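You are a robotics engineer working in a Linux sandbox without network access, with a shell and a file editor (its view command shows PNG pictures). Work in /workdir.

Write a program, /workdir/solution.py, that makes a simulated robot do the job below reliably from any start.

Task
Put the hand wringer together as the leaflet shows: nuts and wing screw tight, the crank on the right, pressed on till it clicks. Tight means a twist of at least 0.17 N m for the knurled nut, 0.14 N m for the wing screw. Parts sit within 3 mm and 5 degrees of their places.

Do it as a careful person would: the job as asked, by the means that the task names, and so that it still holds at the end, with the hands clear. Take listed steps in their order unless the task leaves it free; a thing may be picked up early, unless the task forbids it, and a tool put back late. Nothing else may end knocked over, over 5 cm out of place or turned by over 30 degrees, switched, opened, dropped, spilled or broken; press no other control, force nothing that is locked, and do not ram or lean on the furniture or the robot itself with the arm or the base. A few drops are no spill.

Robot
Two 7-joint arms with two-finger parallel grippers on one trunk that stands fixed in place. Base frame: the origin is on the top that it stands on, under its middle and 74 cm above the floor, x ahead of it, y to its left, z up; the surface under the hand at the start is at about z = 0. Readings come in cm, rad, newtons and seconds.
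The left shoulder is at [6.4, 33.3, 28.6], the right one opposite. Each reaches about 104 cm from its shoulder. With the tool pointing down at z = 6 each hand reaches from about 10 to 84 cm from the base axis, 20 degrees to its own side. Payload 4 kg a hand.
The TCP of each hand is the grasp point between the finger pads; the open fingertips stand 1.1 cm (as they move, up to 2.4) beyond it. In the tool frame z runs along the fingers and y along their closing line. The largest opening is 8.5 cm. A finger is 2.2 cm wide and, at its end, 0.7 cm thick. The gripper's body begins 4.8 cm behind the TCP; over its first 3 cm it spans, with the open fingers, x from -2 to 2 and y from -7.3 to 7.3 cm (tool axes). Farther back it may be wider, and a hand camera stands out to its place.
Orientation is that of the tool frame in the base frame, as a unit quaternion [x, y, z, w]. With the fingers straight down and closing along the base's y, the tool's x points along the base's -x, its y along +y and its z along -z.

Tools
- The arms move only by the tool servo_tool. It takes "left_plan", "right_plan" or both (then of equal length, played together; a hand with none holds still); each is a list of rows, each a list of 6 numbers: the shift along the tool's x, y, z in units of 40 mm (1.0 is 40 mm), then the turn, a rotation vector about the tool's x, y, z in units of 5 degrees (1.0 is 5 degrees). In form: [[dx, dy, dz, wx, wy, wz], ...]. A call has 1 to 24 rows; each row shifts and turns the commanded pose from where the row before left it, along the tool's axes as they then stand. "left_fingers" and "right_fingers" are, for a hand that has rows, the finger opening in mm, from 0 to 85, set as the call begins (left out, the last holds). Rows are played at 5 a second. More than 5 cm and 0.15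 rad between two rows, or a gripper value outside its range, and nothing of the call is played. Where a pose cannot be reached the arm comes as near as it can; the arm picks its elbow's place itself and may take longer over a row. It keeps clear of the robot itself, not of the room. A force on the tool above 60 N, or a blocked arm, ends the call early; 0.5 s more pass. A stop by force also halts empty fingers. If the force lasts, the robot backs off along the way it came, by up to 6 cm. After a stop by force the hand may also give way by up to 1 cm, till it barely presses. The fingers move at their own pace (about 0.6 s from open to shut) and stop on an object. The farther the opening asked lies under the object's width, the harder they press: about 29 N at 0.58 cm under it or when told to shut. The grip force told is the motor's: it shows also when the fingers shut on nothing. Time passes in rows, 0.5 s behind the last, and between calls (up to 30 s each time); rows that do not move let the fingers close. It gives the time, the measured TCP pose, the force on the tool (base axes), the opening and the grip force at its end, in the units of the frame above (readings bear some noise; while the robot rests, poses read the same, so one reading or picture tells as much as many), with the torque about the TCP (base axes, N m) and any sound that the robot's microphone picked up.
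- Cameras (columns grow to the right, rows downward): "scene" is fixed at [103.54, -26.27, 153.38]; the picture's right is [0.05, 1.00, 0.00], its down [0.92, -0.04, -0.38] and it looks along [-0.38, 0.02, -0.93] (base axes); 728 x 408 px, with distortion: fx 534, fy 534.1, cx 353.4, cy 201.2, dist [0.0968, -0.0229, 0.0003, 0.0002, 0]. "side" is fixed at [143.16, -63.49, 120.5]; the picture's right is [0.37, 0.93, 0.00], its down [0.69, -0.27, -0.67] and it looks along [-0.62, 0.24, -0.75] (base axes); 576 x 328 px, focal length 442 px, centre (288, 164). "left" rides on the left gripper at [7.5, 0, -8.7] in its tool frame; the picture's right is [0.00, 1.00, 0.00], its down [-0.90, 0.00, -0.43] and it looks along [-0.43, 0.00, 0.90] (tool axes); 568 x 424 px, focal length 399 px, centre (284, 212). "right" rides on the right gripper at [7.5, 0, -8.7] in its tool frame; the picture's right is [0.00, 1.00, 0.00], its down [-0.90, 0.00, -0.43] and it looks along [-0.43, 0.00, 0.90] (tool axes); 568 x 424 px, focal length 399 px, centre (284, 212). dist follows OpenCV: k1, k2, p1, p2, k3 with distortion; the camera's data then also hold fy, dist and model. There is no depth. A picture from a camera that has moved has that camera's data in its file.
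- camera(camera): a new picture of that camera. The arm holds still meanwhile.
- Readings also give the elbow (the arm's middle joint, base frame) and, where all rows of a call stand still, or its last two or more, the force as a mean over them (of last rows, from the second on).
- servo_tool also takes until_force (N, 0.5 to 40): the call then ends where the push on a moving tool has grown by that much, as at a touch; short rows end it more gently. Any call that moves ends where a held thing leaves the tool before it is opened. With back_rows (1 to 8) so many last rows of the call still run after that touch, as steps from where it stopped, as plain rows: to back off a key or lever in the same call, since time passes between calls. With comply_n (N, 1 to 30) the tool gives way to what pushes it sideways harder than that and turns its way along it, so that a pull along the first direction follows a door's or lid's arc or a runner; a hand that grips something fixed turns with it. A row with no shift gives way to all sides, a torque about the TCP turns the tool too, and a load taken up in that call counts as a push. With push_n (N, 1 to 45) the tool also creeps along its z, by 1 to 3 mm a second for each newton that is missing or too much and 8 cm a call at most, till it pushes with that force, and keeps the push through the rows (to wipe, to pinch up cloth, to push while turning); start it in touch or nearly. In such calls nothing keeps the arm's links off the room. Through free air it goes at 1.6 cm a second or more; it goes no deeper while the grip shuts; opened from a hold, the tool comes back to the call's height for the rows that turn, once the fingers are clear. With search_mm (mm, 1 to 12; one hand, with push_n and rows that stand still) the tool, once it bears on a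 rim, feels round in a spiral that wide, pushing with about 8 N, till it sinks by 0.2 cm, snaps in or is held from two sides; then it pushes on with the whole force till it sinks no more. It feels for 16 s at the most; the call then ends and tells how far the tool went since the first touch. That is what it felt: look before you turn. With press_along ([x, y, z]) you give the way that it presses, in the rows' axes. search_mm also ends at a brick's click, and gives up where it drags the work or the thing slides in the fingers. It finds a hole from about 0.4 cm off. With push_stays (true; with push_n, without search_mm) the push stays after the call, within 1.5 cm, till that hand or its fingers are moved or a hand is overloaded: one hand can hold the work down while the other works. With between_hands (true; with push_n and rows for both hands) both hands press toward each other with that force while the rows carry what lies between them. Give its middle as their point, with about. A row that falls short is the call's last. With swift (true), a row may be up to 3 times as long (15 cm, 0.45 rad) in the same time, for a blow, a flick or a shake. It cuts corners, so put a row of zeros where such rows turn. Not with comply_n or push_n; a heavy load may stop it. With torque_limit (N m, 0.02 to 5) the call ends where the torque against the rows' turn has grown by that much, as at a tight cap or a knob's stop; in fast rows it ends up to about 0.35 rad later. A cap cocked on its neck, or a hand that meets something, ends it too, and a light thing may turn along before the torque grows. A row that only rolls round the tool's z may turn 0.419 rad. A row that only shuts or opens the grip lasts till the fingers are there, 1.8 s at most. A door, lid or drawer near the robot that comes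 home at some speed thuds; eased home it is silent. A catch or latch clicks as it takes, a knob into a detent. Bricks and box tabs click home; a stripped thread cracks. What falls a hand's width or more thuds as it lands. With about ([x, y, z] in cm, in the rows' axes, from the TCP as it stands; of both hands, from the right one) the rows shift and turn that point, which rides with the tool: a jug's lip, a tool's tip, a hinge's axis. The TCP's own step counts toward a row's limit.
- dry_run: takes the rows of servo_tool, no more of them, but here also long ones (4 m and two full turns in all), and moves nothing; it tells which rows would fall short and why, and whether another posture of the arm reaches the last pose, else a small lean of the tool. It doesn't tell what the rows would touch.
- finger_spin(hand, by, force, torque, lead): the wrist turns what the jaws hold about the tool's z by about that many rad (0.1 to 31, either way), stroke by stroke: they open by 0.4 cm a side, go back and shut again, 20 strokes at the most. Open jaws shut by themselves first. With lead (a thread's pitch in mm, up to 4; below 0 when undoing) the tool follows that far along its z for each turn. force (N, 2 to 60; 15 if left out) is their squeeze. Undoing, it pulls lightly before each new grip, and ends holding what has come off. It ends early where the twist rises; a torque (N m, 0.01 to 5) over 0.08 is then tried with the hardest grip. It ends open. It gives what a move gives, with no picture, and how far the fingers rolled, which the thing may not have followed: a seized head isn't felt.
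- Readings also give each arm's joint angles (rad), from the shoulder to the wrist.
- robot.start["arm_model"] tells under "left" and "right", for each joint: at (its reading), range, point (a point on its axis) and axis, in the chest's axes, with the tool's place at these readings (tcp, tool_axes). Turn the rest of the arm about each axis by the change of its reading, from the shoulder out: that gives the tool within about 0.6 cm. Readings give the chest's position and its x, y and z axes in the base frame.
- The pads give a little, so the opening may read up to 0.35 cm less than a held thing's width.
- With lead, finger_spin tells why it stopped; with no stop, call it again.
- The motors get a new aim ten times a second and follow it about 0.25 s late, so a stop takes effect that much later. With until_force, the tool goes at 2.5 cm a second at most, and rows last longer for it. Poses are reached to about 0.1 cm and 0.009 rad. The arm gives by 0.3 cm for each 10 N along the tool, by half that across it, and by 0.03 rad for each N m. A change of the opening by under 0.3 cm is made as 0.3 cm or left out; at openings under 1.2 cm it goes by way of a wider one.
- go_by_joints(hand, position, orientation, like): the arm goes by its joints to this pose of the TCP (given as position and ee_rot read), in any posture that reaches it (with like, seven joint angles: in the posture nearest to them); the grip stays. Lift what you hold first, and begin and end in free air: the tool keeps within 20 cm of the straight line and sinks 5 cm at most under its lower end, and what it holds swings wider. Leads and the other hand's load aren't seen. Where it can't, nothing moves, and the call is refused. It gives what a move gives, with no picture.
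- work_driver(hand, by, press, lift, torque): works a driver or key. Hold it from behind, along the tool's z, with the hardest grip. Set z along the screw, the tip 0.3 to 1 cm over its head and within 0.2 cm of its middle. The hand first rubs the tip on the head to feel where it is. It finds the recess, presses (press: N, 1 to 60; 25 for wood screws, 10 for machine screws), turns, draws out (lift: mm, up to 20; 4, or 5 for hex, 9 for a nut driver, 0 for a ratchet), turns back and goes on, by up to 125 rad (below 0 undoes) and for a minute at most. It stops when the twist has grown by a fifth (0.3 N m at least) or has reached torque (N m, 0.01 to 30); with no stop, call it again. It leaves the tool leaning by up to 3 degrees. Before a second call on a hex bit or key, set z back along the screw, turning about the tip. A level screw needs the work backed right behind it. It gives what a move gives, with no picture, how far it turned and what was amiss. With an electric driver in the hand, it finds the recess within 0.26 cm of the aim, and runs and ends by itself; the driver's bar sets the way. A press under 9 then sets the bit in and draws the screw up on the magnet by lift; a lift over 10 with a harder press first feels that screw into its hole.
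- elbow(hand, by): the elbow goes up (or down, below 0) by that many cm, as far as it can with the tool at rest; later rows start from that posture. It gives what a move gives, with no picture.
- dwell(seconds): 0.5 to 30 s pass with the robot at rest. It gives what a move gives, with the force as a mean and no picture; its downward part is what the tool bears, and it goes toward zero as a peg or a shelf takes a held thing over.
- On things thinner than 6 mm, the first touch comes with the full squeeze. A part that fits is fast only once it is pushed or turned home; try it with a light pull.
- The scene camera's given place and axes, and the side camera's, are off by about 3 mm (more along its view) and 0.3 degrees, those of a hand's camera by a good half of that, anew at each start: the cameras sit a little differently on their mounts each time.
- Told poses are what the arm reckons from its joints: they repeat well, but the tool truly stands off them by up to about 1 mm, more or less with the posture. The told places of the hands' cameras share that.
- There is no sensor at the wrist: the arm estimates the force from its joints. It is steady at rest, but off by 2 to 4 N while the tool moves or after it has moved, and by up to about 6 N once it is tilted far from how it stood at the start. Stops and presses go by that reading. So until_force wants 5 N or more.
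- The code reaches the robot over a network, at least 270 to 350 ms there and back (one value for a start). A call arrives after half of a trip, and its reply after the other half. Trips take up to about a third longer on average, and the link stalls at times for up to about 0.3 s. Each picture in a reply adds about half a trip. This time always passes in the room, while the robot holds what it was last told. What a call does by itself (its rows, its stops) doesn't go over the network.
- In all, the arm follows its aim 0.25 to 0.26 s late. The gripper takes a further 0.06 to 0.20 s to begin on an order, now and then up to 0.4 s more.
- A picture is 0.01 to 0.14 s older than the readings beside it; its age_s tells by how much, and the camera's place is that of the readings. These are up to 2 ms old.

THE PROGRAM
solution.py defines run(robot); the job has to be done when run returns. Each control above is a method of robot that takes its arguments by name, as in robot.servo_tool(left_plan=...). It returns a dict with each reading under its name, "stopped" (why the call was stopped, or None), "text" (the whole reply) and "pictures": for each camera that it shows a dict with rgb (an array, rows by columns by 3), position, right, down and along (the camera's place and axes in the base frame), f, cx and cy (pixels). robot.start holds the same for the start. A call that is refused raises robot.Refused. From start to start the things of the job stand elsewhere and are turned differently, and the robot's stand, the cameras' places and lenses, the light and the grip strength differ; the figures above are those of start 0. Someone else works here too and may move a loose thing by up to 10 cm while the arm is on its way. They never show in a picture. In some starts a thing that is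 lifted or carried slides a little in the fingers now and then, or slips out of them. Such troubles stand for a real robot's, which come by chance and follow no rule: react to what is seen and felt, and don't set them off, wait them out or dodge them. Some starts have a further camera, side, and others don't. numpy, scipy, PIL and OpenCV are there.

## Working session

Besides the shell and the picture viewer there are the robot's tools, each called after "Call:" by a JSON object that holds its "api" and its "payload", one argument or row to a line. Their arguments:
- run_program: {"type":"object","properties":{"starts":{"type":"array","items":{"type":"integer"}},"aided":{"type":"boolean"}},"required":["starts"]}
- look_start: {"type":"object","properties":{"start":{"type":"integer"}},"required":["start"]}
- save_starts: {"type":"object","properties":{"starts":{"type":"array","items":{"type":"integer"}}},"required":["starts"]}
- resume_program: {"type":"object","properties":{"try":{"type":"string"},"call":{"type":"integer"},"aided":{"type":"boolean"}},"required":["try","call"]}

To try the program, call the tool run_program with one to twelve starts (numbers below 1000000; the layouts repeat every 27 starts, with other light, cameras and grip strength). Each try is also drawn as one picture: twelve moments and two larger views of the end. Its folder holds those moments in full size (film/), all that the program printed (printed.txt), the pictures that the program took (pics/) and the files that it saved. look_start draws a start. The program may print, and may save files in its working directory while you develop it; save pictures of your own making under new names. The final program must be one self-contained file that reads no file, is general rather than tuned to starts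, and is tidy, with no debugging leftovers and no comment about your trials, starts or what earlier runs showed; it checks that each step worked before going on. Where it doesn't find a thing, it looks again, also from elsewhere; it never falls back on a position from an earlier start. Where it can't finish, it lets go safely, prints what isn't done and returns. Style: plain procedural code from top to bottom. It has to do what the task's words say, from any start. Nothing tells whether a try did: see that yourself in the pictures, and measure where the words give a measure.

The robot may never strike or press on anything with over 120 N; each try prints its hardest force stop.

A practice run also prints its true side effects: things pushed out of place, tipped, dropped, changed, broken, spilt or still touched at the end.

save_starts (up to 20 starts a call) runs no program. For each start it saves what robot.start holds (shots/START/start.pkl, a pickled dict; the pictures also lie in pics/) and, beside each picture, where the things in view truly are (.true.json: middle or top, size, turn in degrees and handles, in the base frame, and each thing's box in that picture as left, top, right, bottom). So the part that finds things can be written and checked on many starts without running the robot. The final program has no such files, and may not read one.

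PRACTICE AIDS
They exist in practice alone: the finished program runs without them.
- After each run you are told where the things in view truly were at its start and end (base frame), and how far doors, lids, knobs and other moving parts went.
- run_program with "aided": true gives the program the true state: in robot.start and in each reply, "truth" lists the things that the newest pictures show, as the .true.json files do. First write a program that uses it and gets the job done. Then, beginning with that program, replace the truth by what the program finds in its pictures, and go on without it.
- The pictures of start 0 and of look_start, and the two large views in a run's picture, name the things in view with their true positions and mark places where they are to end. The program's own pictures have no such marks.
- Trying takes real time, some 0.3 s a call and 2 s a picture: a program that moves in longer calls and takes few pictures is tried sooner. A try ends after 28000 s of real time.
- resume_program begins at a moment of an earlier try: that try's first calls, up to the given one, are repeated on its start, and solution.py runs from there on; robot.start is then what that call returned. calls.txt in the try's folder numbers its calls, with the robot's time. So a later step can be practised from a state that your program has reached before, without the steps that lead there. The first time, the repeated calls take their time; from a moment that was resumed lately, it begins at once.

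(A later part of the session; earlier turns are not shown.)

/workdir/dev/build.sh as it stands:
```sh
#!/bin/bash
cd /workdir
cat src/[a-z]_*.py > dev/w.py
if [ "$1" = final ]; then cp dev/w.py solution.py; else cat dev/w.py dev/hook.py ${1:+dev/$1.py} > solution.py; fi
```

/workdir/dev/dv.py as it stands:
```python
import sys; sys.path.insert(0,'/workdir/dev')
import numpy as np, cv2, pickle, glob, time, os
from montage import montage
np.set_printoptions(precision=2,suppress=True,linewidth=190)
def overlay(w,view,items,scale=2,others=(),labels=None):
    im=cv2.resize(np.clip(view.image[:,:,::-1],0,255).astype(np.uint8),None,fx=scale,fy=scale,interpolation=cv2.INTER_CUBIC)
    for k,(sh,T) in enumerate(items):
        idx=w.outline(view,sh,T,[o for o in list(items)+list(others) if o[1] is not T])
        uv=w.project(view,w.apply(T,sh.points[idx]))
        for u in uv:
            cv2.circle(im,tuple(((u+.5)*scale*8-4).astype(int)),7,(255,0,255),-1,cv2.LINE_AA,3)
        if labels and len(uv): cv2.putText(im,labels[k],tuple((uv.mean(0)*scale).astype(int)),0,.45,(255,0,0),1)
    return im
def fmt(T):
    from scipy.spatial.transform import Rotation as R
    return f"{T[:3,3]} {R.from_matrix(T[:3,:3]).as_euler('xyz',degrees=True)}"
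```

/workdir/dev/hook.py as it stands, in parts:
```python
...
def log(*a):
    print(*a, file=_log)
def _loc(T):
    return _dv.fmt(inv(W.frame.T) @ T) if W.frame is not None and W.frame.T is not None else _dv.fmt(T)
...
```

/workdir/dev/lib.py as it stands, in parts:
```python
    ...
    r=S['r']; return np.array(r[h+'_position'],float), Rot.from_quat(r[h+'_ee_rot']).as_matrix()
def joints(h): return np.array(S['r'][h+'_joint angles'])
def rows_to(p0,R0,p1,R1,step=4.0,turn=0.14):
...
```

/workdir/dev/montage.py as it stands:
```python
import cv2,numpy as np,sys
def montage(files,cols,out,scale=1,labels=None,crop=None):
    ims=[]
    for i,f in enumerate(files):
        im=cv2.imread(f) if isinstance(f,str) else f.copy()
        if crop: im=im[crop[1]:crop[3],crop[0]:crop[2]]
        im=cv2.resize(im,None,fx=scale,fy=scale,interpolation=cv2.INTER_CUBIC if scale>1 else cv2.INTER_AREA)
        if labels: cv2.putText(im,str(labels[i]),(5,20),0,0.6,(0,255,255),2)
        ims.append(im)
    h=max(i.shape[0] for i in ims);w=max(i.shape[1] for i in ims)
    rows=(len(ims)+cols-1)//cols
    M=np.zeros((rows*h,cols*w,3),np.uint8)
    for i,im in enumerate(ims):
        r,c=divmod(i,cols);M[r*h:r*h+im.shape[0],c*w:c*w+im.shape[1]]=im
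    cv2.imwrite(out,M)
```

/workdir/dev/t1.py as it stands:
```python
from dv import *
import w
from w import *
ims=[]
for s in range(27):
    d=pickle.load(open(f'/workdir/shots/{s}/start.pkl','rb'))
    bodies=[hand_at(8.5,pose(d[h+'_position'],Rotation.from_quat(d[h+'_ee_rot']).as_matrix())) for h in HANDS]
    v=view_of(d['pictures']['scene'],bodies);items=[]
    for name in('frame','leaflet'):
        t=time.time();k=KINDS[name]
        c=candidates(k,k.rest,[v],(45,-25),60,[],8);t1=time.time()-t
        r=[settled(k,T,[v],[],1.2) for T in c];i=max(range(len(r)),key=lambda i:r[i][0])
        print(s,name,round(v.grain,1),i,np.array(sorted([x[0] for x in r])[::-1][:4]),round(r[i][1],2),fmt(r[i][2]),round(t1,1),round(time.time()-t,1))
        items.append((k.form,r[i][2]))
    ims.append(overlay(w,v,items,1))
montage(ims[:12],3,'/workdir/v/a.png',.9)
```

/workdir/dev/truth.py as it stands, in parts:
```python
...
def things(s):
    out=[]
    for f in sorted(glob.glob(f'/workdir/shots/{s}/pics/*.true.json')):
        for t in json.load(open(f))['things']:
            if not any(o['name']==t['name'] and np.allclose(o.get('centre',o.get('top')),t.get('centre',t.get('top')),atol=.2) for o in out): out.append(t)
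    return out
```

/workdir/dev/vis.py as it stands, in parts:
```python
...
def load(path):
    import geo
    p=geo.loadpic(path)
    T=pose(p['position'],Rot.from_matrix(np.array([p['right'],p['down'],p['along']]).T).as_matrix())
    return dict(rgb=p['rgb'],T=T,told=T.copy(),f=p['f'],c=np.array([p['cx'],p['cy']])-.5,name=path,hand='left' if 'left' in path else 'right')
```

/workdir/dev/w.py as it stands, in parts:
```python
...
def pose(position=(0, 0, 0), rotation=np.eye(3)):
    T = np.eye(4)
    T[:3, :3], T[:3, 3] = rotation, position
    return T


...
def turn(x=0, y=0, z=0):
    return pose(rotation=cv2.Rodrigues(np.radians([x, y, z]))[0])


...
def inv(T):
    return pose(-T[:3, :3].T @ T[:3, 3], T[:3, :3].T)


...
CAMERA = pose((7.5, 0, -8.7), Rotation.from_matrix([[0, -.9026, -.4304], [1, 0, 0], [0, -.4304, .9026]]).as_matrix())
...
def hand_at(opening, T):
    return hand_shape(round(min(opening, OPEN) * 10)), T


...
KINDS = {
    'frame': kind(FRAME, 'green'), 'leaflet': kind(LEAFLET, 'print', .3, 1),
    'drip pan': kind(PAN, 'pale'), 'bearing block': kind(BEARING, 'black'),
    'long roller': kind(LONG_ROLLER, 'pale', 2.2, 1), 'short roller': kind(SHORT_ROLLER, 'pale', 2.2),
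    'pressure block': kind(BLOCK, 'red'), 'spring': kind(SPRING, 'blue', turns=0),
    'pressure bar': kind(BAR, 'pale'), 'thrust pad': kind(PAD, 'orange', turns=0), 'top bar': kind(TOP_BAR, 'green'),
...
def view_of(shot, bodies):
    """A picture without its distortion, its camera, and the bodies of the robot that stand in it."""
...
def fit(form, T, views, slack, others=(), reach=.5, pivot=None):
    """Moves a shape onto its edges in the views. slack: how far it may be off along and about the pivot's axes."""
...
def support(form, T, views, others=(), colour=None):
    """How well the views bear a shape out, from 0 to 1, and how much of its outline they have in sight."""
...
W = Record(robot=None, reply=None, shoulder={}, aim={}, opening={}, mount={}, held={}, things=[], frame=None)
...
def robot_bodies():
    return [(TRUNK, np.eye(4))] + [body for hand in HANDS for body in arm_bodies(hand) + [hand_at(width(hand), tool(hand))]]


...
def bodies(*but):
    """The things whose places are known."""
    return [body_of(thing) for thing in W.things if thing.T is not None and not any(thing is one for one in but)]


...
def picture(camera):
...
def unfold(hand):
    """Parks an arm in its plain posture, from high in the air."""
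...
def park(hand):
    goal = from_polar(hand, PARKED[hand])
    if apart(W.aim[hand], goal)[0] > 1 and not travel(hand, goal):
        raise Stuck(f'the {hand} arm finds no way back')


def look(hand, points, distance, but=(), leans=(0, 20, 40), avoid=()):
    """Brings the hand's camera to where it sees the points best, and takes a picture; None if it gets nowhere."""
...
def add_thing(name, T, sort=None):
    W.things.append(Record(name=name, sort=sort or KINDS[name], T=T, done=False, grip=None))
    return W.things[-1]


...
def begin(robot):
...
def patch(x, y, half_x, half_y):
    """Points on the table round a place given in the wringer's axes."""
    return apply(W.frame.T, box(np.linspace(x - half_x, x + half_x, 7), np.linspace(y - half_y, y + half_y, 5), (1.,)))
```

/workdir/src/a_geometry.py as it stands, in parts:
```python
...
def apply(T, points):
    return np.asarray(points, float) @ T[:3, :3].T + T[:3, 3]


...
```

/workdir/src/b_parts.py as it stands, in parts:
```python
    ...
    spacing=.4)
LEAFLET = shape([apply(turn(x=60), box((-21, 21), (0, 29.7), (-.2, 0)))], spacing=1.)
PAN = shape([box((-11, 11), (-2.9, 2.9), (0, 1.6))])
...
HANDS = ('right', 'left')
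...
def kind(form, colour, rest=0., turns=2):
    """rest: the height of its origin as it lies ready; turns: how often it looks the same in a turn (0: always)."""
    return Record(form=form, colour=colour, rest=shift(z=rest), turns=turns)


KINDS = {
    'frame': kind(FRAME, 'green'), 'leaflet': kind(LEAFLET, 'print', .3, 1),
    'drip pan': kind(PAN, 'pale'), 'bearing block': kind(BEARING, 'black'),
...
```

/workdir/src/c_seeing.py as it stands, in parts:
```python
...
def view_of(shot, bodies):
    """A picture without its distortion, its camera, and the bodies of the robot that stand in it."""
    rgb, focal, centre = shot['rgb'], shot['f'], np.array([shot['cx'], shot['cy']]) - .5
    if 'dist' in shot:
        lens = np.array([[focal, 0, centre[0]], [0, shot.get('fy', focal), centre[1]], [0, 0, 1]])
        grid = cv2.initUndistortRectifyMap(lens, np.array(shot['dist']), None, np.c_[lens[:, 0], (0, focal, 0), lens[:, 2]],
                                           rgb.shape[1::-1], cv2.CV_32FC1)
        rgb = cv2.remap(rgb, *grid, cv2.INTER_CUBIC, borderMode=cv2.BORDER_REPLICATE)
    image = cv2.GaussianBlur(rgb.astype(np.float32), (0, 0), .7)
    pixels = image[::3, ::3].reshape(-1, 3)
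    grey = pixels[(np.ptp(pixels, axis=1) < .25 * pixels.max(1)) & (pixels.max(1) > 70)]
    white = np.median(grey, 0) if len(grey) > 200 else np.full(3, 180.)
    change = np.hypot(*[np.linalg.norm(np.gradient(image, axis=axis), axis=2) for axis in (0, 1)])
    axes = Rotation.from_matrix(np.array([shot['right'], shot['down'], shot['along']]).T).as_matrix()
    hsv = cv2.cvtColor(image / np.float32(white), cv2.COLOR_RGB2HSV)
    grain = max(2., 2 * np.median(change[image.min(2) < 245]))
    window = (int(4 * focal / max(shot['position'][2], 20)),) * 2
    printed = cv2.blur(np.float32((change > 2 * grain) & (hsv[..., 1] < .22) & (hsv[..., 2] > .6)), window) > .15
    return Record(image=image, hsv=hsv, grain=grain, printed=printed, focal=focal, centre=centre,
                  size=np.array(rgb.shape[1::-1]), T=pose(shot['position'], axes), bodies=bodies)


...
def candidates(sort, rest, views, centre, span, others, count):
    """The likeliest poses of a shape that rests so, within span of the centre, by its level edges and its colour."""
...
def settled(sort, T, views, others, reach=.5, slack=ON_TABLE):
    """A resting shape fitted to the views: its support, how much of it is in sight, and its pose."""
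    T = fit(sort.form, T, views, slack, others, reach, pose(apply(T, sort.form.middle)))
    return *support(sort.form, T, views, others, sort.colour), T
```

Call:
{"api": "run_program", "payload": {
  "starts": [3]
}}

```text
start 3: the program crashed; ended at 17 s after 3 calls; force stops 0; side effects: none; picture: runs/008_start3/film.png
truly, at the start (base frame, cm): drip pan middle [31.1, 11.4, 0.8], turned 137.0 degrees; bearing block middle [23.6, -33.9, 2.8], turned 153.0 degrees; bearing block middle [13.9, -24.3, 2.8], turned 137.0 degrees; long roller middle [67.3, -40.2, 2.2], turned -135.0 degrees; short roller middle [42.6, -15.4, 2.2], turned -135.0 degrees; pressure block middle [25.8, -19.2, 1.5], turned 104.0 degrees; pressure block middle [19.3, -29.6, 1.5], turned 116.0 degrees; coil spring middle [20.0, -9.8, 1.1], turned 139.0 degrees; coil spring middle [15.0, 4.6, 1.1], turned 163.0 degrees; pressure bar middle [51.9, -11.8, 0.8], turned 124.0 degrees; thrust pad middle [19.8, -17.9, 0.5], turned 127.0 degrees; top bar middle [76.7, -35.6, 1.0], turned 137.0 degrees; feed board middle [66.6, -51.1, 0.6], turned 137.0 degrees; feed board middle [60.6, -59.0, 0.6], turned 140.0 degrees; knurled nut middle [7.8, -15.9, 0.8], turned 115.0 degrees; knurled nut middle [23.3, 8.9, 0.8], turned 165.0 degrees
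truly, at the end (base frame, cm): drip pan middle [31.1, 11.4, 0.8], turned 137.0 degrees; bearing block middle [23.6, -33.9, 2.8], turned 153.0 degrees; bearing block middle [13.9, -24.3, 2.8], turned 137.0 degrees; long roller middle [67.3, -40.2, 2.2], turned -135.0 degrees; short roller middle [42.6, -15.4, 2.2], turned -135.0 degrees; pressure block middle [25.8, -19.2, 1.5], turned 104.0 degrees; pressure block middle [19.3, -29.6, 1.5], turned 116.0 degrees; coil spring middle [20.0, -9.8, 1.1], turned 139.0 degrees; coil spring middle [15.0, 4.6, 1.1], turned 163.0 degrees; pressure bar middle [51.9, -11.8, 0.8], turned 124.0 degrees; thrust pad middle [19.8, -17.9, 0.5], turned 127.0 degrees; top bar middle [76.7, -35.6, 1.0], turned 137.0 degrees; feed board middle [66.6, -51.1, 0.6], turned 137.0 degrees; feed board middle [60.6, -59.0, 0.6], turned 140.0 degrees; knurled nut middle [7.8, -15.9, 0.8], turned 115.0 degrees; knurled nut middle [23.3, 8.9, 0.8], turned 165.0 degrees
Traceback (most recent call last):
  File "solution.py", line 814, in run
    views.append(picture('scene'))
                 ~~~~~~~^^^^^^^^^
  File "solution.py", line 792, in picture
    v = _picture(camera); v.n = _n[0]
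  File "solution.py", line 543, in picture
    view = view_of(shot, robot_bodies())
                         ~~~~~~~~~~~~^^
  File "solution.py", line 523, in robot_bodies
    return [(TRUNK, np.eye(4))] + [body for hand in HANDS for body in arm_bodies(hand) + [hand_at(width(hand), tool(hand))]]
                                                                      ~~~~~~~~~~^^^^^^
  File "solution.py", line 516, in arm_bodies
    joints = [W.shoulder[hand] * (1, 1, 0), W.shoulder[hand], np.array(W.reply[hand + '_elbow']),
                                                                       ~~~~~~~^^^^^^^^^^^^^^^^^
KeyError: 'right_elbow'
```

Call:
{"api": "run_program", "payload": {
  "starts": [3]
}}

```text
start 3: the program ran to its end; ended at 58 s after 31 calls; force stops 0; side effects: none; picture: runs/009_start3/film.png
truly, at the start (base frame, cm): drip pan middle [31.1, 11.4, 0.8], turned 137.0 degrees; bearing block middle [23.6, -33.9, 2.8], turned 153.0 degrees; bearing block middle [13.9, -24.3, 2.8], turned 137.0 degrees; long roller middle [67.3, -40.2, 2.2], turned -135.0 degrees; short roller middle [42.6, -15.4, 2.2], turned -135.0 degrees; pressure block middle [25.8, -19.2, 1.5], turned 104.0 degrees; pressure block middle [19.3, -29.6, 1.5], turned 116.0 degrees; coil spring middle [20.0, -9.8, 1.1], turned 139.0 degrees; coil spring middle [15.0, 4.6, 1.1], turned 163.0 degrees; pressure bar middle [51.9, -11.8, 0.8], turned 124.0 degrees; thrust pad middle [19.8, -17.9, 0.5], turned 127.0 degrees; top bar middle [76.7, -35.6, 1.0], turned 137.0 degrees; feed board middle [66.6, -51.1, 0.6], turned 137.0 degrees; feed board middle [60.6, -59.0, 0.6], turned 140.0 degrees; knurled nut middle [7.8, -15.9, 0.8], turned 115.0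 degrees; knurled nut middle [23.3, 8.9, 0.8], turned 165.0 degrees
truly, at the end (base frame, cm): drip pan middle [31.1, 11.4, 0.8], turned 137.0 degrees; bearing block middle [23.6, -33.9, 2.8], turned 153.0 degrees; bearing block middle [13.9, -24.3, 2.8], turned 137.0 degrees; long roller middle [67.3, -40.2, 2.2], turned -135.0 degrees; short roller middle [42.6, -15.4, 2.2], turned -135.0 degrees; pressure block middle [25.8, -19.2, 1.5], turned 104.0 degrees; pressure block middle [19.3, -29.6, 1.5], turned 116.0 degrees; coil spring middle [20.0, -9.8, 1.1], turned 139.0 degrees; coil spring middle [15.0, 4.6, 1.1], turned 163.0 degrees; pressure bar middle [51.9, -11.8, 0.8], turned 124.0 degrees; thrust pad middle [19.8, -17.9, 0.5], turned 127.0 degrees; top bar middle [76.7, -35.6, 1.0], turned 137.0 degrees; feed board middle [66.6, -51.1, 0.6], turned 137.0 degrees; feed board middle [60.6, -59.0, 0.6], turned 140.0 degrees; knurled nut middle [7.8, -15.9, 0.8], turned 115.0 degrees; knurled nut middle [23.3, 8.9, 0.8], turned 165.0 degrees
```

```bash
cd /workdir; cat runs/009_start3/log.txt; python -c "
import sys;sys.path.insert(0,'dev')
from montage import *
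import glob
f=sorted(glob.glob('runs/009_start3/pics/*.png'))[4:]
montage(f,3,'v/a.png',.9,[x[-13:] for x in f])"
```

```text
{'right': array([-0.15, -0.03,  0.02,  0.02, -0.03, -0.04]), 'left': array([ 0.16, -0.02,  0.05, -0.01,  0.01,  0.11])}
#1 7.8 go_by_joints {'hand': 'left'} [40.77 23.66 37.97] [179.77  -0.03 -15.06] F[0.6, -1.4, -0.7] w8.52 g0.1 
[0.391, 0.106, 0.155, 1.511, -0.019, 1.525, 0.026]
#2 16.0 go_by_joints {'hand': 'right'} [ 28.17 -51.62  41.95] [-179.85   -0.07  -39.77] F[1.3, 0.8, 0.7] w8.52 g0.1 
[-0.543, -0.063, 0.148, 1.56, 0.009, 1.642, -0.003]
#3 camera {'camera': 'scene'} [13s] 
#5 21.5 servo_tool {'right_plan': 14, 'right_fingers': 85.0} [-21.01  27.24  32.5 ] [-162.29   10.41  106.91] F[-0.8, -0.3, 0.3] w8.52 g0.0 
#6 camera {'camera': 'right'} [18s] 
-28 14 True [-0.749, 0.164, 0.38, 1.684, -0.408, 1.178, -0.841]
#8 25.3 servo_tool {'right_plan': 10, 'right_fingers': 85.0} [-26.75  -7.18  35.57] [179.89   0.27  75.04] F[0.6, 0.2, -0.2] w8.52 g0.0 
#9 camera {'camera': 'right'} [22s] 
-28 -12 True [-0.082, 0.726, 0.398, 0.661, -0.262, 1.791, -2.292]
#11 28.6 servo_tool {'right_plan': 8, 'right_fingers': 85.0} [ 1.07  4.16 32.65] [-179.99    0.72   75.37] F[0.5, -0.5, 1.4] w8.52 g0.0 
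#12 camera {'camera': 'right'} [25s] 
0 0 True [0.328, -0.042, 0.337, 1.836, 0.016, 1.34, -2.611]
#14 31.3 servo_tool {'right_plan': 5, 'right_fingers': 85.0} [  4.06 -14.91  32.61] [-179.95    0.18  105.34] F[-0.9, -1.2, 0.1] w8.52 g0.1 
#15 camera {'camera': 'right'} [27s] 
5 -19 True [0.478, 0.307, 0.182, 1.435, -0.052, 1.41, -2.389]
#17 34.6 servo_tool {'right_plan': 7, 'right_fingers': 85.0} [ 32.22 -16.88  32.64] [-179.7     0.32  135.4 ] F[0.3, -1.4, 0.0] w8.52 g0.1 
#18 camera {'camera': 'right'} [31s] 
35 -20 True [0.96, 0.288, -0.073, 1.461, 0.023, 1.395, -2.601]
#20 40.1 servo_tool {'right_plan': 18} [-6.62 22.19 41.81] [-179.2    -0.06 -174.53] F[-0.8, 1.0, 0.9] w8.52 g0.0 
[-0.147, -0.08, 0.51, 1.564, 0.033, 1.648, -0.038]
#22 44.1 servo_tool {'left_plan': 10, 'left_fingers': 85.0} [28.34 -6.21 26.86] [-179.63    0.08  135.08] F[2.4, -0.4, -1.0] w8.52 g0.1 
#23 camera {'camera': 'left'} [39s] 
30 -8 True [0.92, 0.36, -0.323, 1.567, 0.117, 1.23, 0.309]
#25 48.3 servo_tool {'left_plan': 8, 'left_fingers': 85.0} [29.46  3.47 26.19] [174.76 -18.67 106.42] F[1.0, -0.7, 0.7] w8.52 g0.0 
#26 camera {'camera': 'left'} [43s] 
30 10 True [0.763, 0.384, -0.532, 1.655, -0.141, 0.998, 0.909]
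#28 52.6 servo_tool {'left_plan': 12, 'left_fingers': 85.0} [24.27  8.72 25.08] [-179.46   -0.1   165.39] F[1.2, -0.2, -0.1] w8.52 g0.1 
#29 camera {'camera': 'left'} [47s] 
26 8 True [1.307, 0.604, -0.143, 1.206, 0.084, 1.335, -0.398]
#31 57.5 servo_tool {'left_plan': 15} [ 38.07 -39.85  38.39] [-179.4    -0.25 -149.58] F[1.4, 0.6, -1.3] w8.52 g0.1 
[0.421, 0.106, 0.185, 1.513, -0.017, 1.525, 0.024]
```

View /workdir/v/a.png

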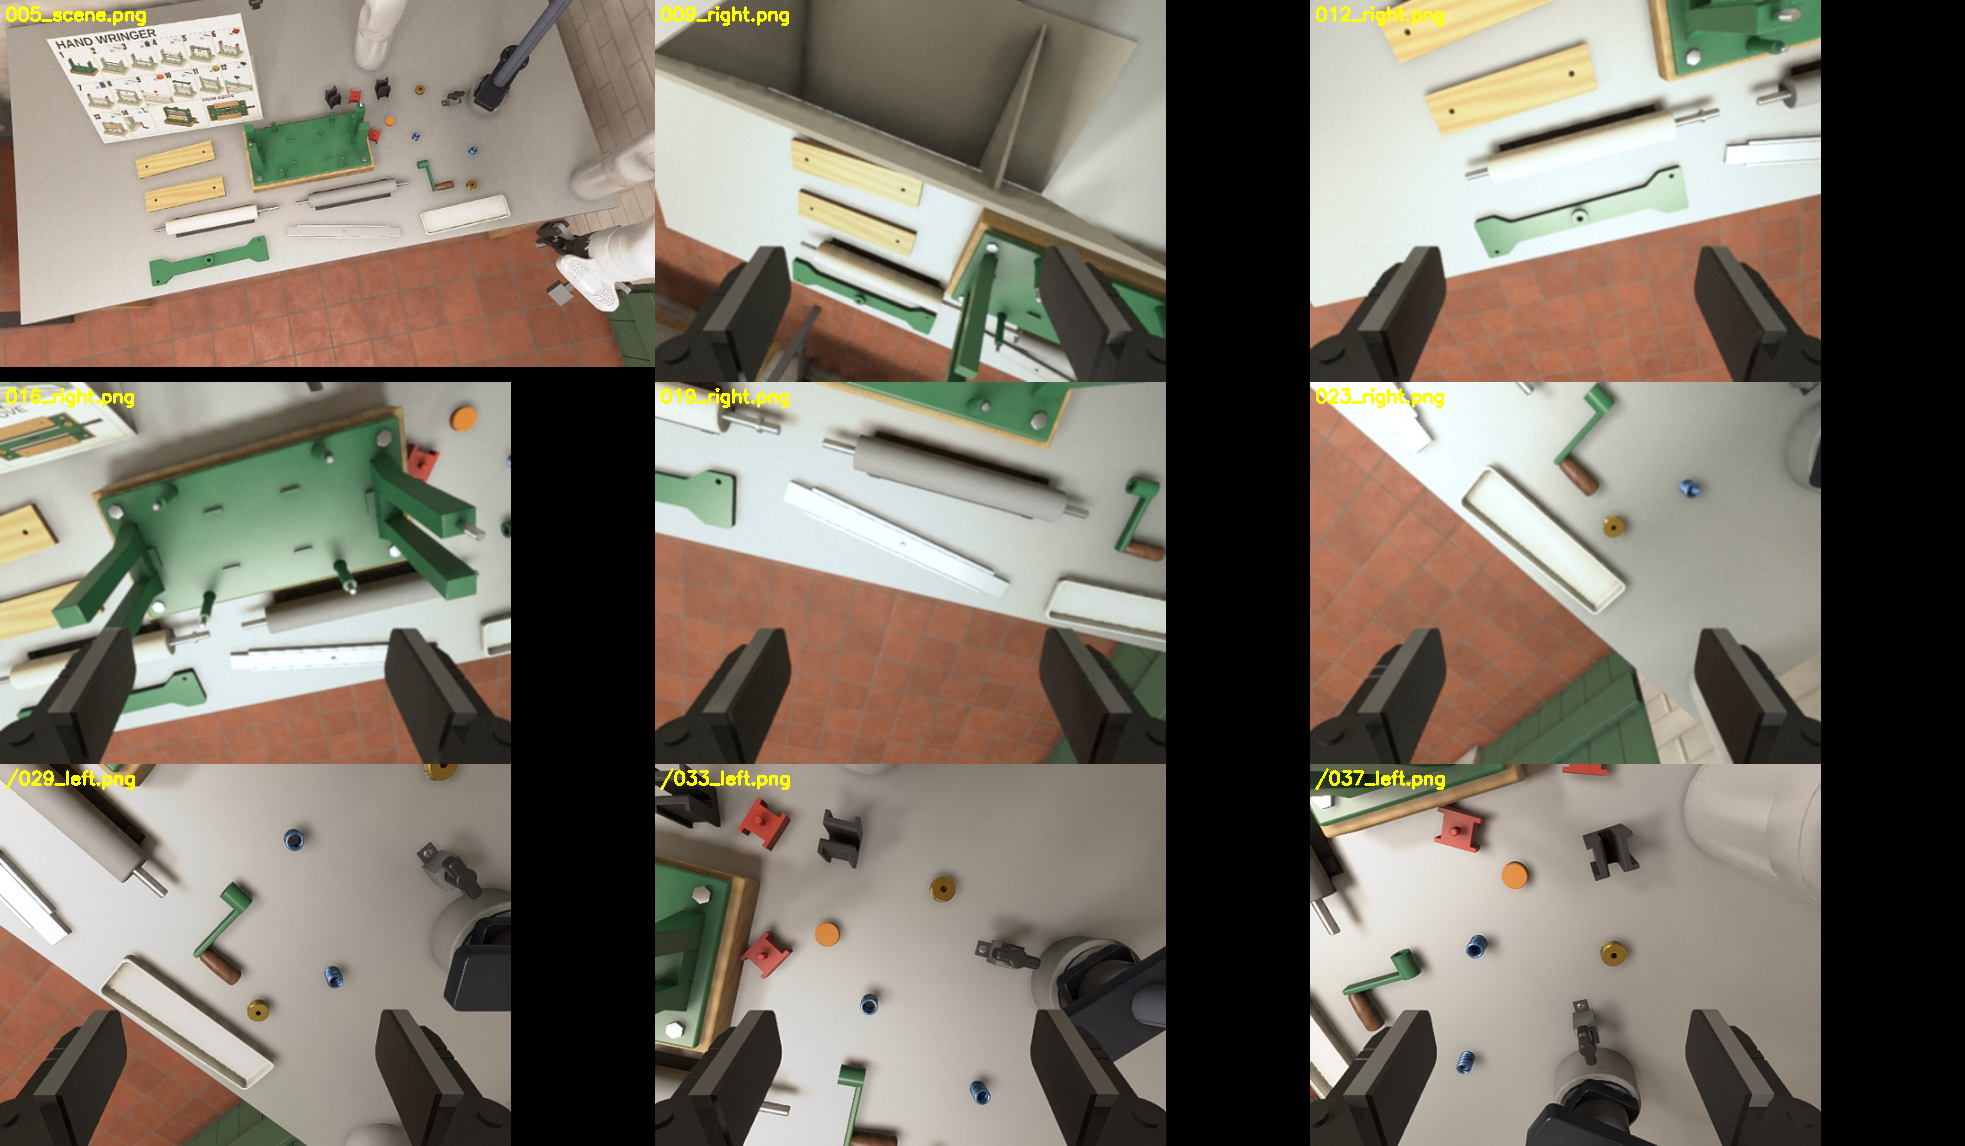

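```bash
cd /workdir/dev; cat >> dv.py <<'E'
import json
def loadshot(path):
    d=json.load(open(path.replace('.png','.json')))
    d={k:(np.array(v,float) if isinstance(v,list) else v) for k,v in d.items()}
    d['rgb']=cv2.imread(path)[:,:,::-1].copy()
    return d
def loadview(w,run,n):
    """view n of a run; sets the program's state to that moment"""
    run=glob.glob(f'/workdir/runs/{run:03d}_*')[0] if isinstance(run,int) else run
    p=pickle.load(open(f'{run}/v{n:03d}.pkl','rb'));s=p['state'];W=w.W
    for k in ('shoulder','aim','opening','mount','model','lens'): setattr(W,k,s[k])
    for k,x in s['extra'].items(): setattr(W,k,x)
    W.things=[w.Record(sort=w.KINDS[t['name']],**t) for t in s['things']]
    W.held={h:None if i is None else W.things[i] for h,i in s['held'].items()}
    W.frame=next((t for t in W.things if t.name=='frame'),None)
    W.reply=p['reply'];shot=dict(p['shot'])
    cands=[f for f in sorted(glob.glob(f"{run}/pics/*_{p['camera']}.json")) if np.allclose(json.load(open(f))['position'],shot['position'],atol=1e-6)]
    order=[m for m in views_of(run) if m<=n and (lambda q:q['camera']==p['camera'] and np.allclose(q['shot']['position'],shot['position'],atol=1e-6))(pickle.load(open(f'{run}/v{m:03d}.pkl','rb')))] if len(cands)>1 else [n]
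    cands=[c for c in cands if '/000_' not in c] or cands
    shot['rgb']=cv2.imread(cands[min(len(order),len(cands))-1].replace('.json','.png'))[:,:,::-1].copy()
    old=W.robot;W.robot=w.Record(camera=lambda camera:dict(pictures={camera:shot}))
    v=w.picture(p['camera']);W.robot=old;v.n=n
    return v
def views_of(run):
    run=glob.glob(f'/workdir/runs/{run:03d}_*')[0] if isinstance(run,int) else run
    return sorted(int(os.path.basename(f)[1:-4]) for f in glob.glob(f'{run}/v[0-9]*.pkl'))
E
cat > t3.py <<'E'
from dv import *
import w
from w import *
k=KINDS['leaflet']
vs=[view_of(loadshot(f),[]) for f in sorted(glob.glob('/workdir/runs/004_start0/pics/*_right.png'))]
for v in vs: v.bodies=[hand_at(8.5,v.T@inv(CAMERA))]
T=pose((54.86,-66.11,.4))@turn(z=140.7)
for r in (1.5,.7,.3): T=fit(k.form,T,vs,(1,1,1,3,3,5),reach=r);print(fmt(T),support(k.form,T,vs))
ims=[overlay(w,v,[(k.form,T)],.8) for v in vs[:6]]
for s in (2,9,11,13,17,20):
    d=pickle.load(open(f'/workdir/shots/{s}/start.pkl','rb'));v=view_of(d['pictures']['scene'],[])
    im=v.image[:,:,::-1].astype(np.uint8).copy();im[v.printed,1]=0;ims.append(cv2.resize(im,None,fx=.8,fy=.8))
montage(ims,3,'/workdir/v/a.png')
E
python t3.py
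```

```text
[ 54.94 -66.17   0.64] [  0.05  -0.1  140.46] (np.float64(0.6880466472303207), 0.6458333333333334)
[ 54.94 -66.17   0.64] [  0.06  -0.1  140.45] (np.float64(0.6880466472303207), 0.6458333333333334)
[ 54.94 -66.17   0.64] [  0.06  -0.11 140.45] (np.float64(0.685131195335277), 0.6458333333333334)
```

View /workdir/v/a.png

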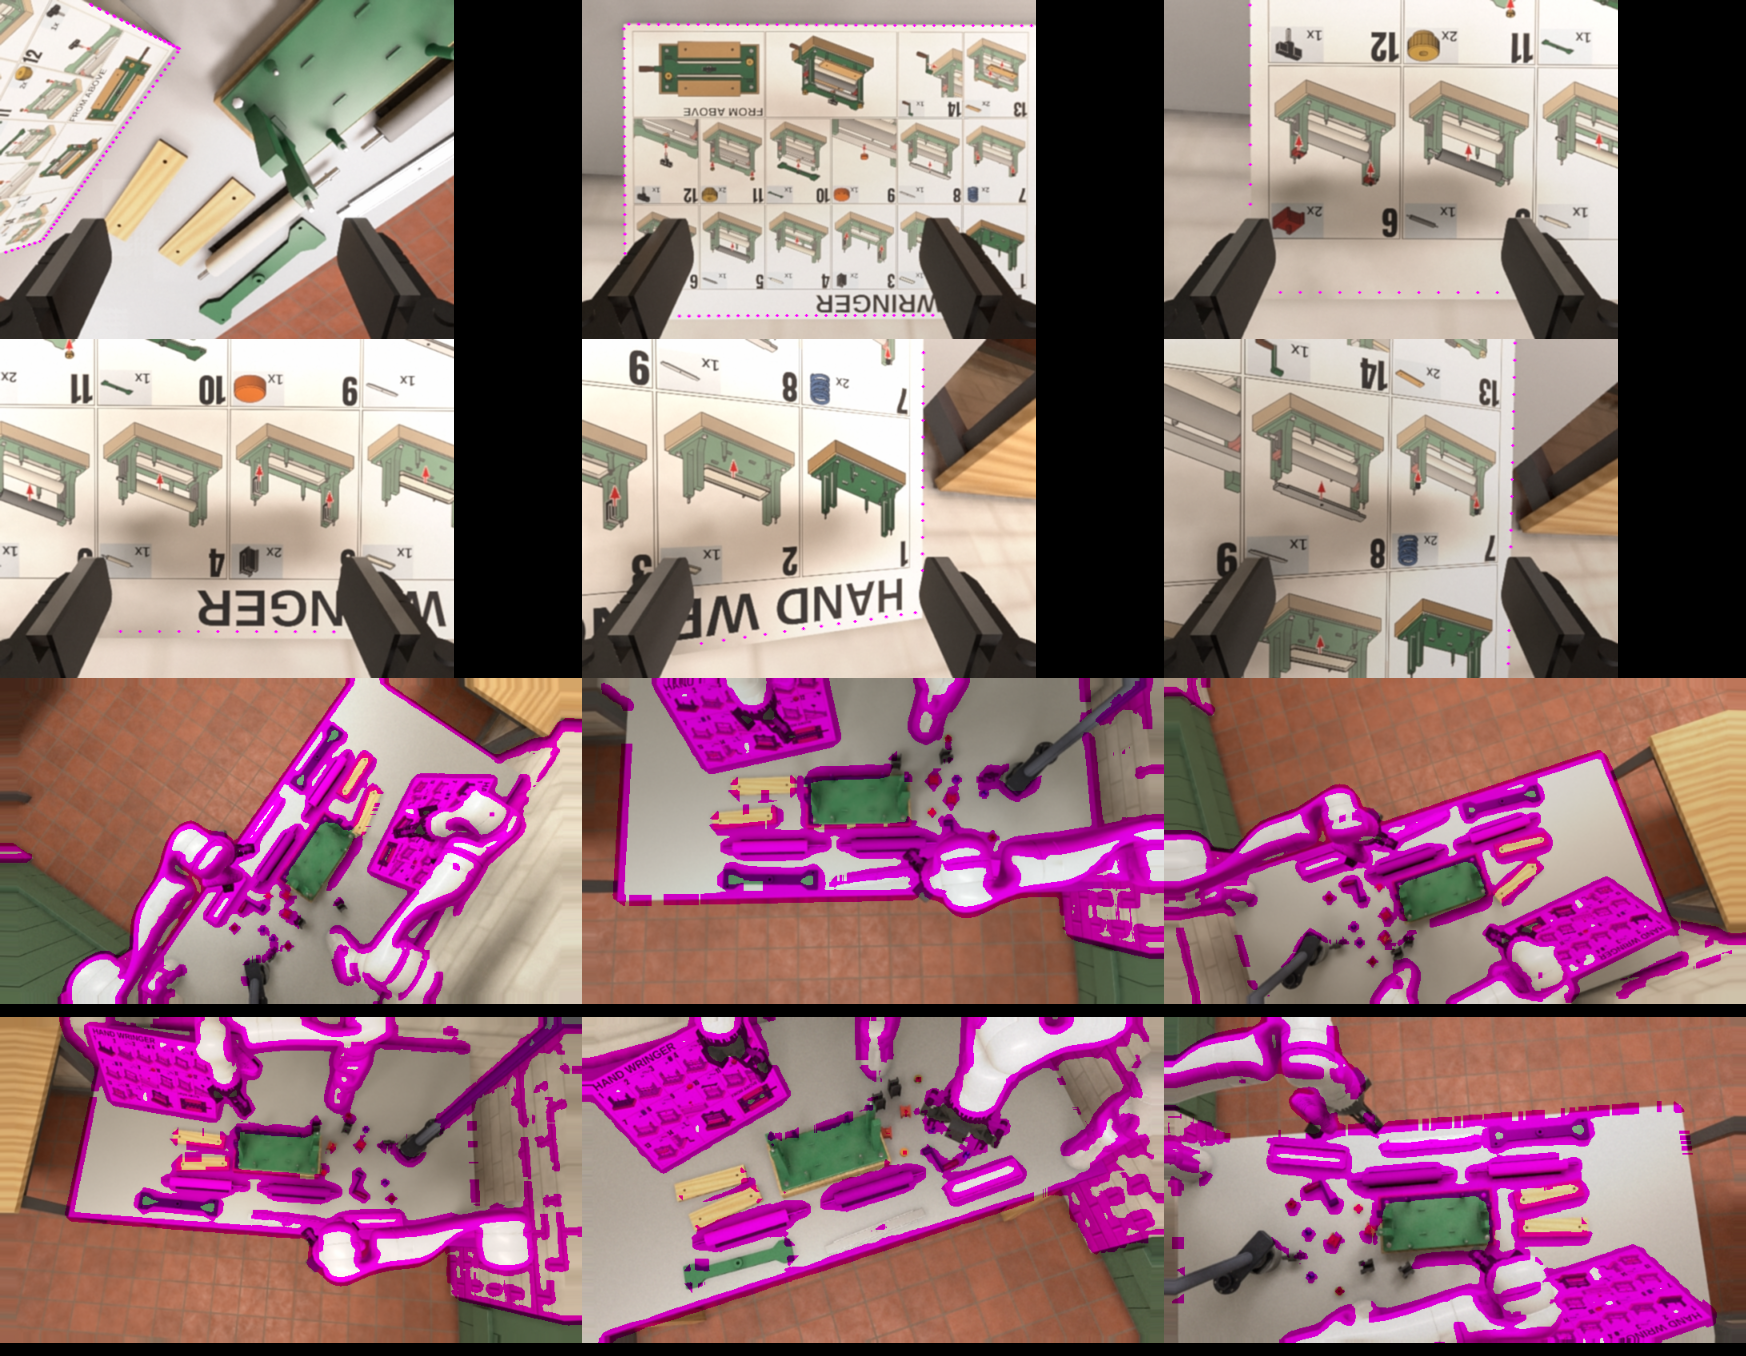

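```bash
cd /workdir; python - <<'E'
p='src/c_seeing.py';s=open(p).read()
a=s.index("    window = (int(");b=s.index("    return Record(image=image")
s=s[:a]+"""    corners = cv2.cornerMinEigenVal(hsv[..., 2], 3) > .0003
    window = (int(8 * focal / max(shot['position'][2], 20)),) * 2
    printed = cv2.blur(np.float32(corners & (hsv[..., 1] < .3) & (hsv[..., 2] > .6)), window) > .17
"""+s[b:]
open(p,'w').write(s)
p='src/b_parts.py';s=open(p).read()
s=s.replace("kind(LEAFLET, 'print', .3, 1)","kind(LEAFLET, 'print', .6, 1)").replace("(0, 29.7), (-.2, 0)))","(0, 30.2), (-.2, 0)))")
open(p,'w').write(s)
E
dev/build.sh x_survey; cd dev; python t3.py; python t1.py | grep leaflet; python t3.py
```

```text
[ 54.94 -66.15   0.63] [ -0.11  -0.07 140.51] (np.float64(0.7528735632183908), 0.6527777777777778)
[ 54.94 -66.16   0.63] [ -0.01  -0.11 140.47] (np.float64(0.723342939481268), 0.6527777777777778)
[ 54.94 -66.16   0.63] [  0.01  -0.1  140.47] (np.float64(0.7175792507204611), 0.6527777777777778)
0 leaflet 4.7 0 [0.99 0.72 0.67 0.64] 1.0 [ 55.13 -65.82   0.57] [  0.15  -0.   140.82] 0.8 0.9
1 leaflet 4.7 0 [0.99 0.99 0.63 0.58] 1.0 [ 53.01 -63.58   0.59] [  0.13   0.09 135.66] 0.8 0.9
2 leaflet 6.4 0 [0.55 0.42 0.41 0.41] 0.93 [ 41.14 -68.45   0.6 ] [  0.02   0.02 -37.93] 0.8 0.9
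3 leaflet 6.0 0 [0.99 0.6  0.6  0.59] 1.0 [ 52.21 -62.31   0.52] [  0.37  -0.03 133.46] 0.9 0.9
4 leaflet 4.4 4 [0.99 0.74 0.72 0.71] 0.74 [ 42.89 -66.9    0.56] [  0.24  -0.01 131.07] 0.9 0.9
5 leaflet 6.3 3 [0.91 0.7  0.63 0.61] 0.72 [ 49.71 -66.61   0.59] [  0.03   0.   137.08] 0.8 0.9
6 leaflet 4.1 1 [0.97 0.74 0.69 0.68] 0.95 [ 49.62 -70.52   0.56] [  0.2    0.05 150.66] 0.8 0.9
7 leaflet 5.5 1 [0.99 0.63 0.63 0.62] 1.0 [ 54.34 -76.08   0.53] [  0.29  -0.11 126.55] 0.8 0.9
8 leaflet 5.2 0 [0.99 0.72 0.68 0.59] 0.86 [ 42.73 -62.85   0.52] [  0.27  -0.1  134.79] 0.9 0.9
9 leaflet 4.2 5 [0.6  0.49 0.43 0.31] 0.97 [ 45.17 -65.66   0.61] [ -0.08   0.11 -33.31] 0.8 0.9
10 leaflet 5.7 0 [0.99 0.7  0.63 0.59] 1.0 [ 59.09 -74.93   0.57] [  0.1   -0.07 123.67] 0.8 0.9
11 leaflet 5.4 1 [1.   1.   0.68 0.64] 0.62 [ 52.83 -70.78   0.59] [  0.02  -0.01 141.46] 1.0 1.0
12 leaflet 5.8 0 [0.99 0.68 0.65 0.62] 1.0 [ 55.95 -73.2    0.56] [  0.19  -0.03 125.08] 0.8 0.9
13 leaflet 5.2 0 [0.99 0.99 0.78 0.7 ] 0.72 [ 61.43 -75.01   0.59] [  0.07   0.05 129.37] 0.9 1.0
14 leaflet 4.7 0 [0.96 0.96 0.63 0.58] 0.85 [ 49.93 -63.28   0.59] [  0.11   0.03 121.51] 0.9 0.9
15 leaflet 5.5 1 [0.99 0.65 0.64 0.59] 0.84 [ 44.85 -62.26   0.59] [  0.1    0.09 136.79] 0.8 0.9
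16 leaflet 5.3 1 [0.96 0.73 0.72 0.69] 0.96 [ 51.73 -72.03   0.51] [  0.35  -0.07 146.77] 0.8 0.9
17 leaflet 5.6 1 [0.75 0.75 0.45 0.36] 0.7 [ 49.73 -63.14   0.54] [  0.29   0.01 151.3 ] 0.8 0.9
18 leaflet 5.5 0 [0.97 0.97 0.74 0.69] 1.0 [ 46.96 -74.9    0.57] [  0.21   0.01 141.26] 0.8 0.9
19 leaflet 5.2 0 [0.99 0.99 0.81 0.7 ] 0.86 [ 45.67 -66.74   0.59] [  0.07  -0.   122.2 ] 0.9 0.9
20 leaflet 5.6 3 [0.52 0.51 0.5  0.39] 0.44 [ 56.13 -70.83   0.58] [  0.13  -0.01 148.67] 0.9 0.9
21 leaflet 4.0 1 [0.99 0.63 0.63 0.61] 1.0 [ 59.97 -66.32   0.56] [  0.19   0.07 132.72] 0.8 0.9
22 leaflet 5.2 0 [0.98 0.98 0.85 0.7 ] 0.71 [ 52.07 -74.11   0.56] [  0.22  -0.01 120.9 ] 0.8 0.9
23 leaflet 4.1 0 [0.98 0.98 0.86 0.7 ] 1.0 [ 53.2  -65.49   0.61] [  0.06   0.12 121.12] 0.8 0.9
24 leaflet 4.1 0 [0.98 0.7  0.67 0.38] 0.79 [ 46.89 -62.73   0.59] [  0.14   0.01 133.35] 0.8 0.9
25 leaflet 4.3 0 [0.99 0.77 0.71 0.65] 1.0 [ 40.31 -66.08   0.52] [  0.32  -0.03 149.22] 0.8 0.9
26 leaflet 6.2 5 [0.75 0.74 0.51 0.48] 0.91 [ 51.47 -73.63   0.6 ] [  0.02   0.01 114.87] 0.8 0.9
[ 54.94 -66.15   0.63] [ -0.11  -0.07 140.51] (np.float64(0.7528735632183908), 0.6527777777777778)
[ 54.94 -66.16   0.63] [ -0.01  -0.11 140.47] (np.float64(0.723342939481268), 0.6527777777777778)
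[ 54.94 -66.16   0.63] [  0.01  -0.1  140.47] (np.float64(0.7175792507204611), 0.6527777777777778)
```

View /workdir/v/a.png

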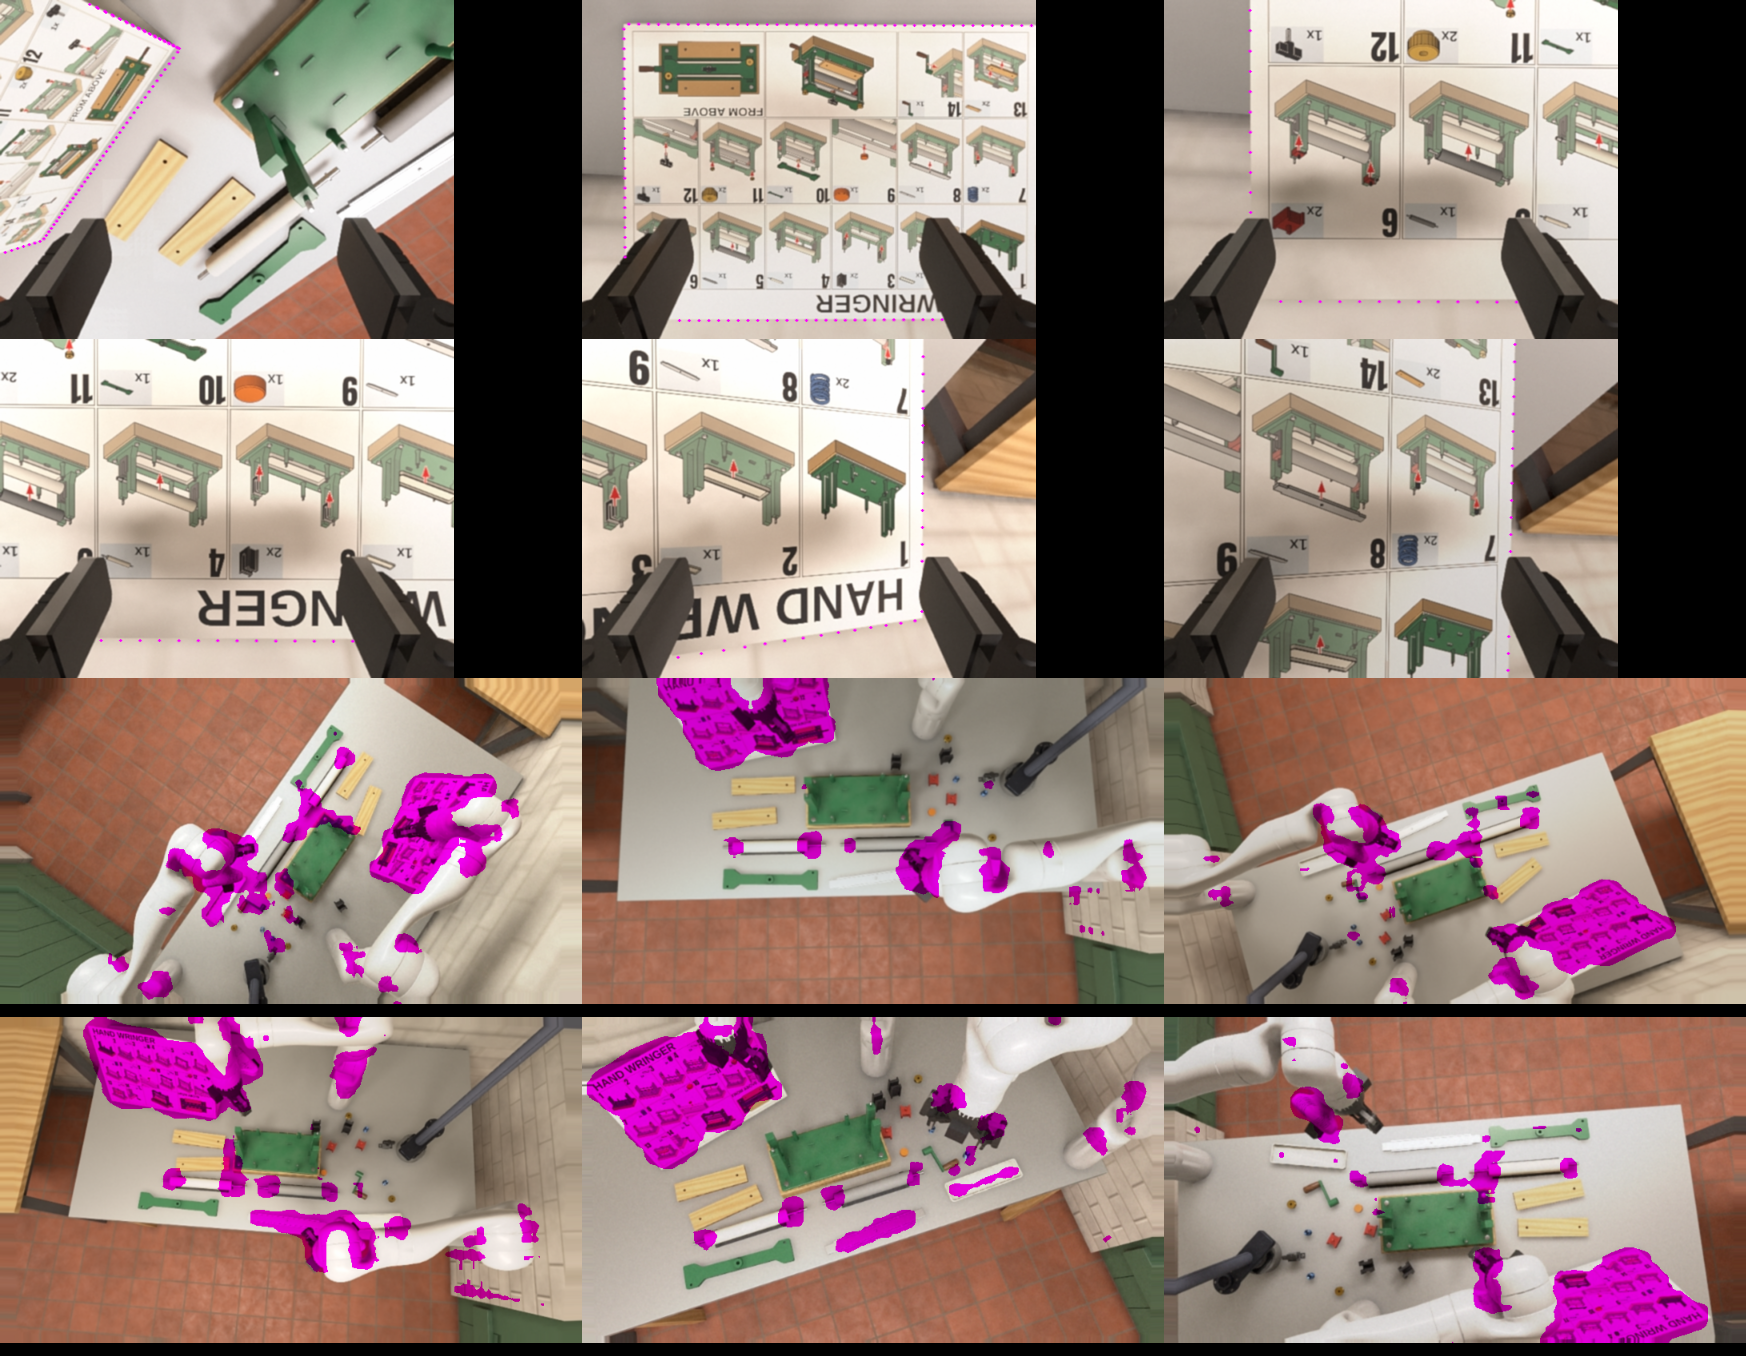

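```bash
cd /workdir; cat > dev/x_survey.py <<'E'
def run(robot):
    begin(robot)
    views = [view_of(shot, robot_bodies()) for shot in robot.start['pictures'].values()]
    for hand in ('left', 'right'): unfold(hand)
    views.append(picture('scene'))
    k = KINDS['frame']
    T = max((settled(k, T, views[-1:], [], 1.2) for T in candidates(k, k.rest, views[-1:], (45, -25), 60, [], 4)), key=lambda r: r[0])[2]
    if T[1, 0] < 0: T = T @ turn(z=180)
    W.frame = add_thing('frame', T)
    k = KINDS['leaflet']
    r = max((settled(k, T, views, bodies(), 3) for T in candidates(k, k.rest, views, T[:2, 3], 55, bodies(), 10)), key=lambda r: r[0])
    log('leaflet', r[:2], _loc(r[2]))
    add_thing('leaflet', r[2])
    for hand in HANDS:
        for x, y in ((0, 0), (0, 15), (-30, 6), (-30, -17), (0, -19), (30, -19), (32, 0), (32, 15), (18, 12)):
            points = patch(x, y, 16 if x != 18 else 8, 10 if x != 18 else 6)
            points = points[apply(inv(r[2]), points)[:, 1] < -1]
            if hand == min(HANDS, key=lambda h: abs(np.linalg.norm((points.mean(0) - W.shoulder[h])[:2]) - 45)):
                v = look(hand, points, 42 if hand == 'right' else 36, but=[W.frame] if (x, y) == (0, 0) else []); log(x, y, v is not None, W.reply[hand + '_joint angles'])
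        park(hand)
E
dev/build.sh x_survey
```

```text
(no output)
```

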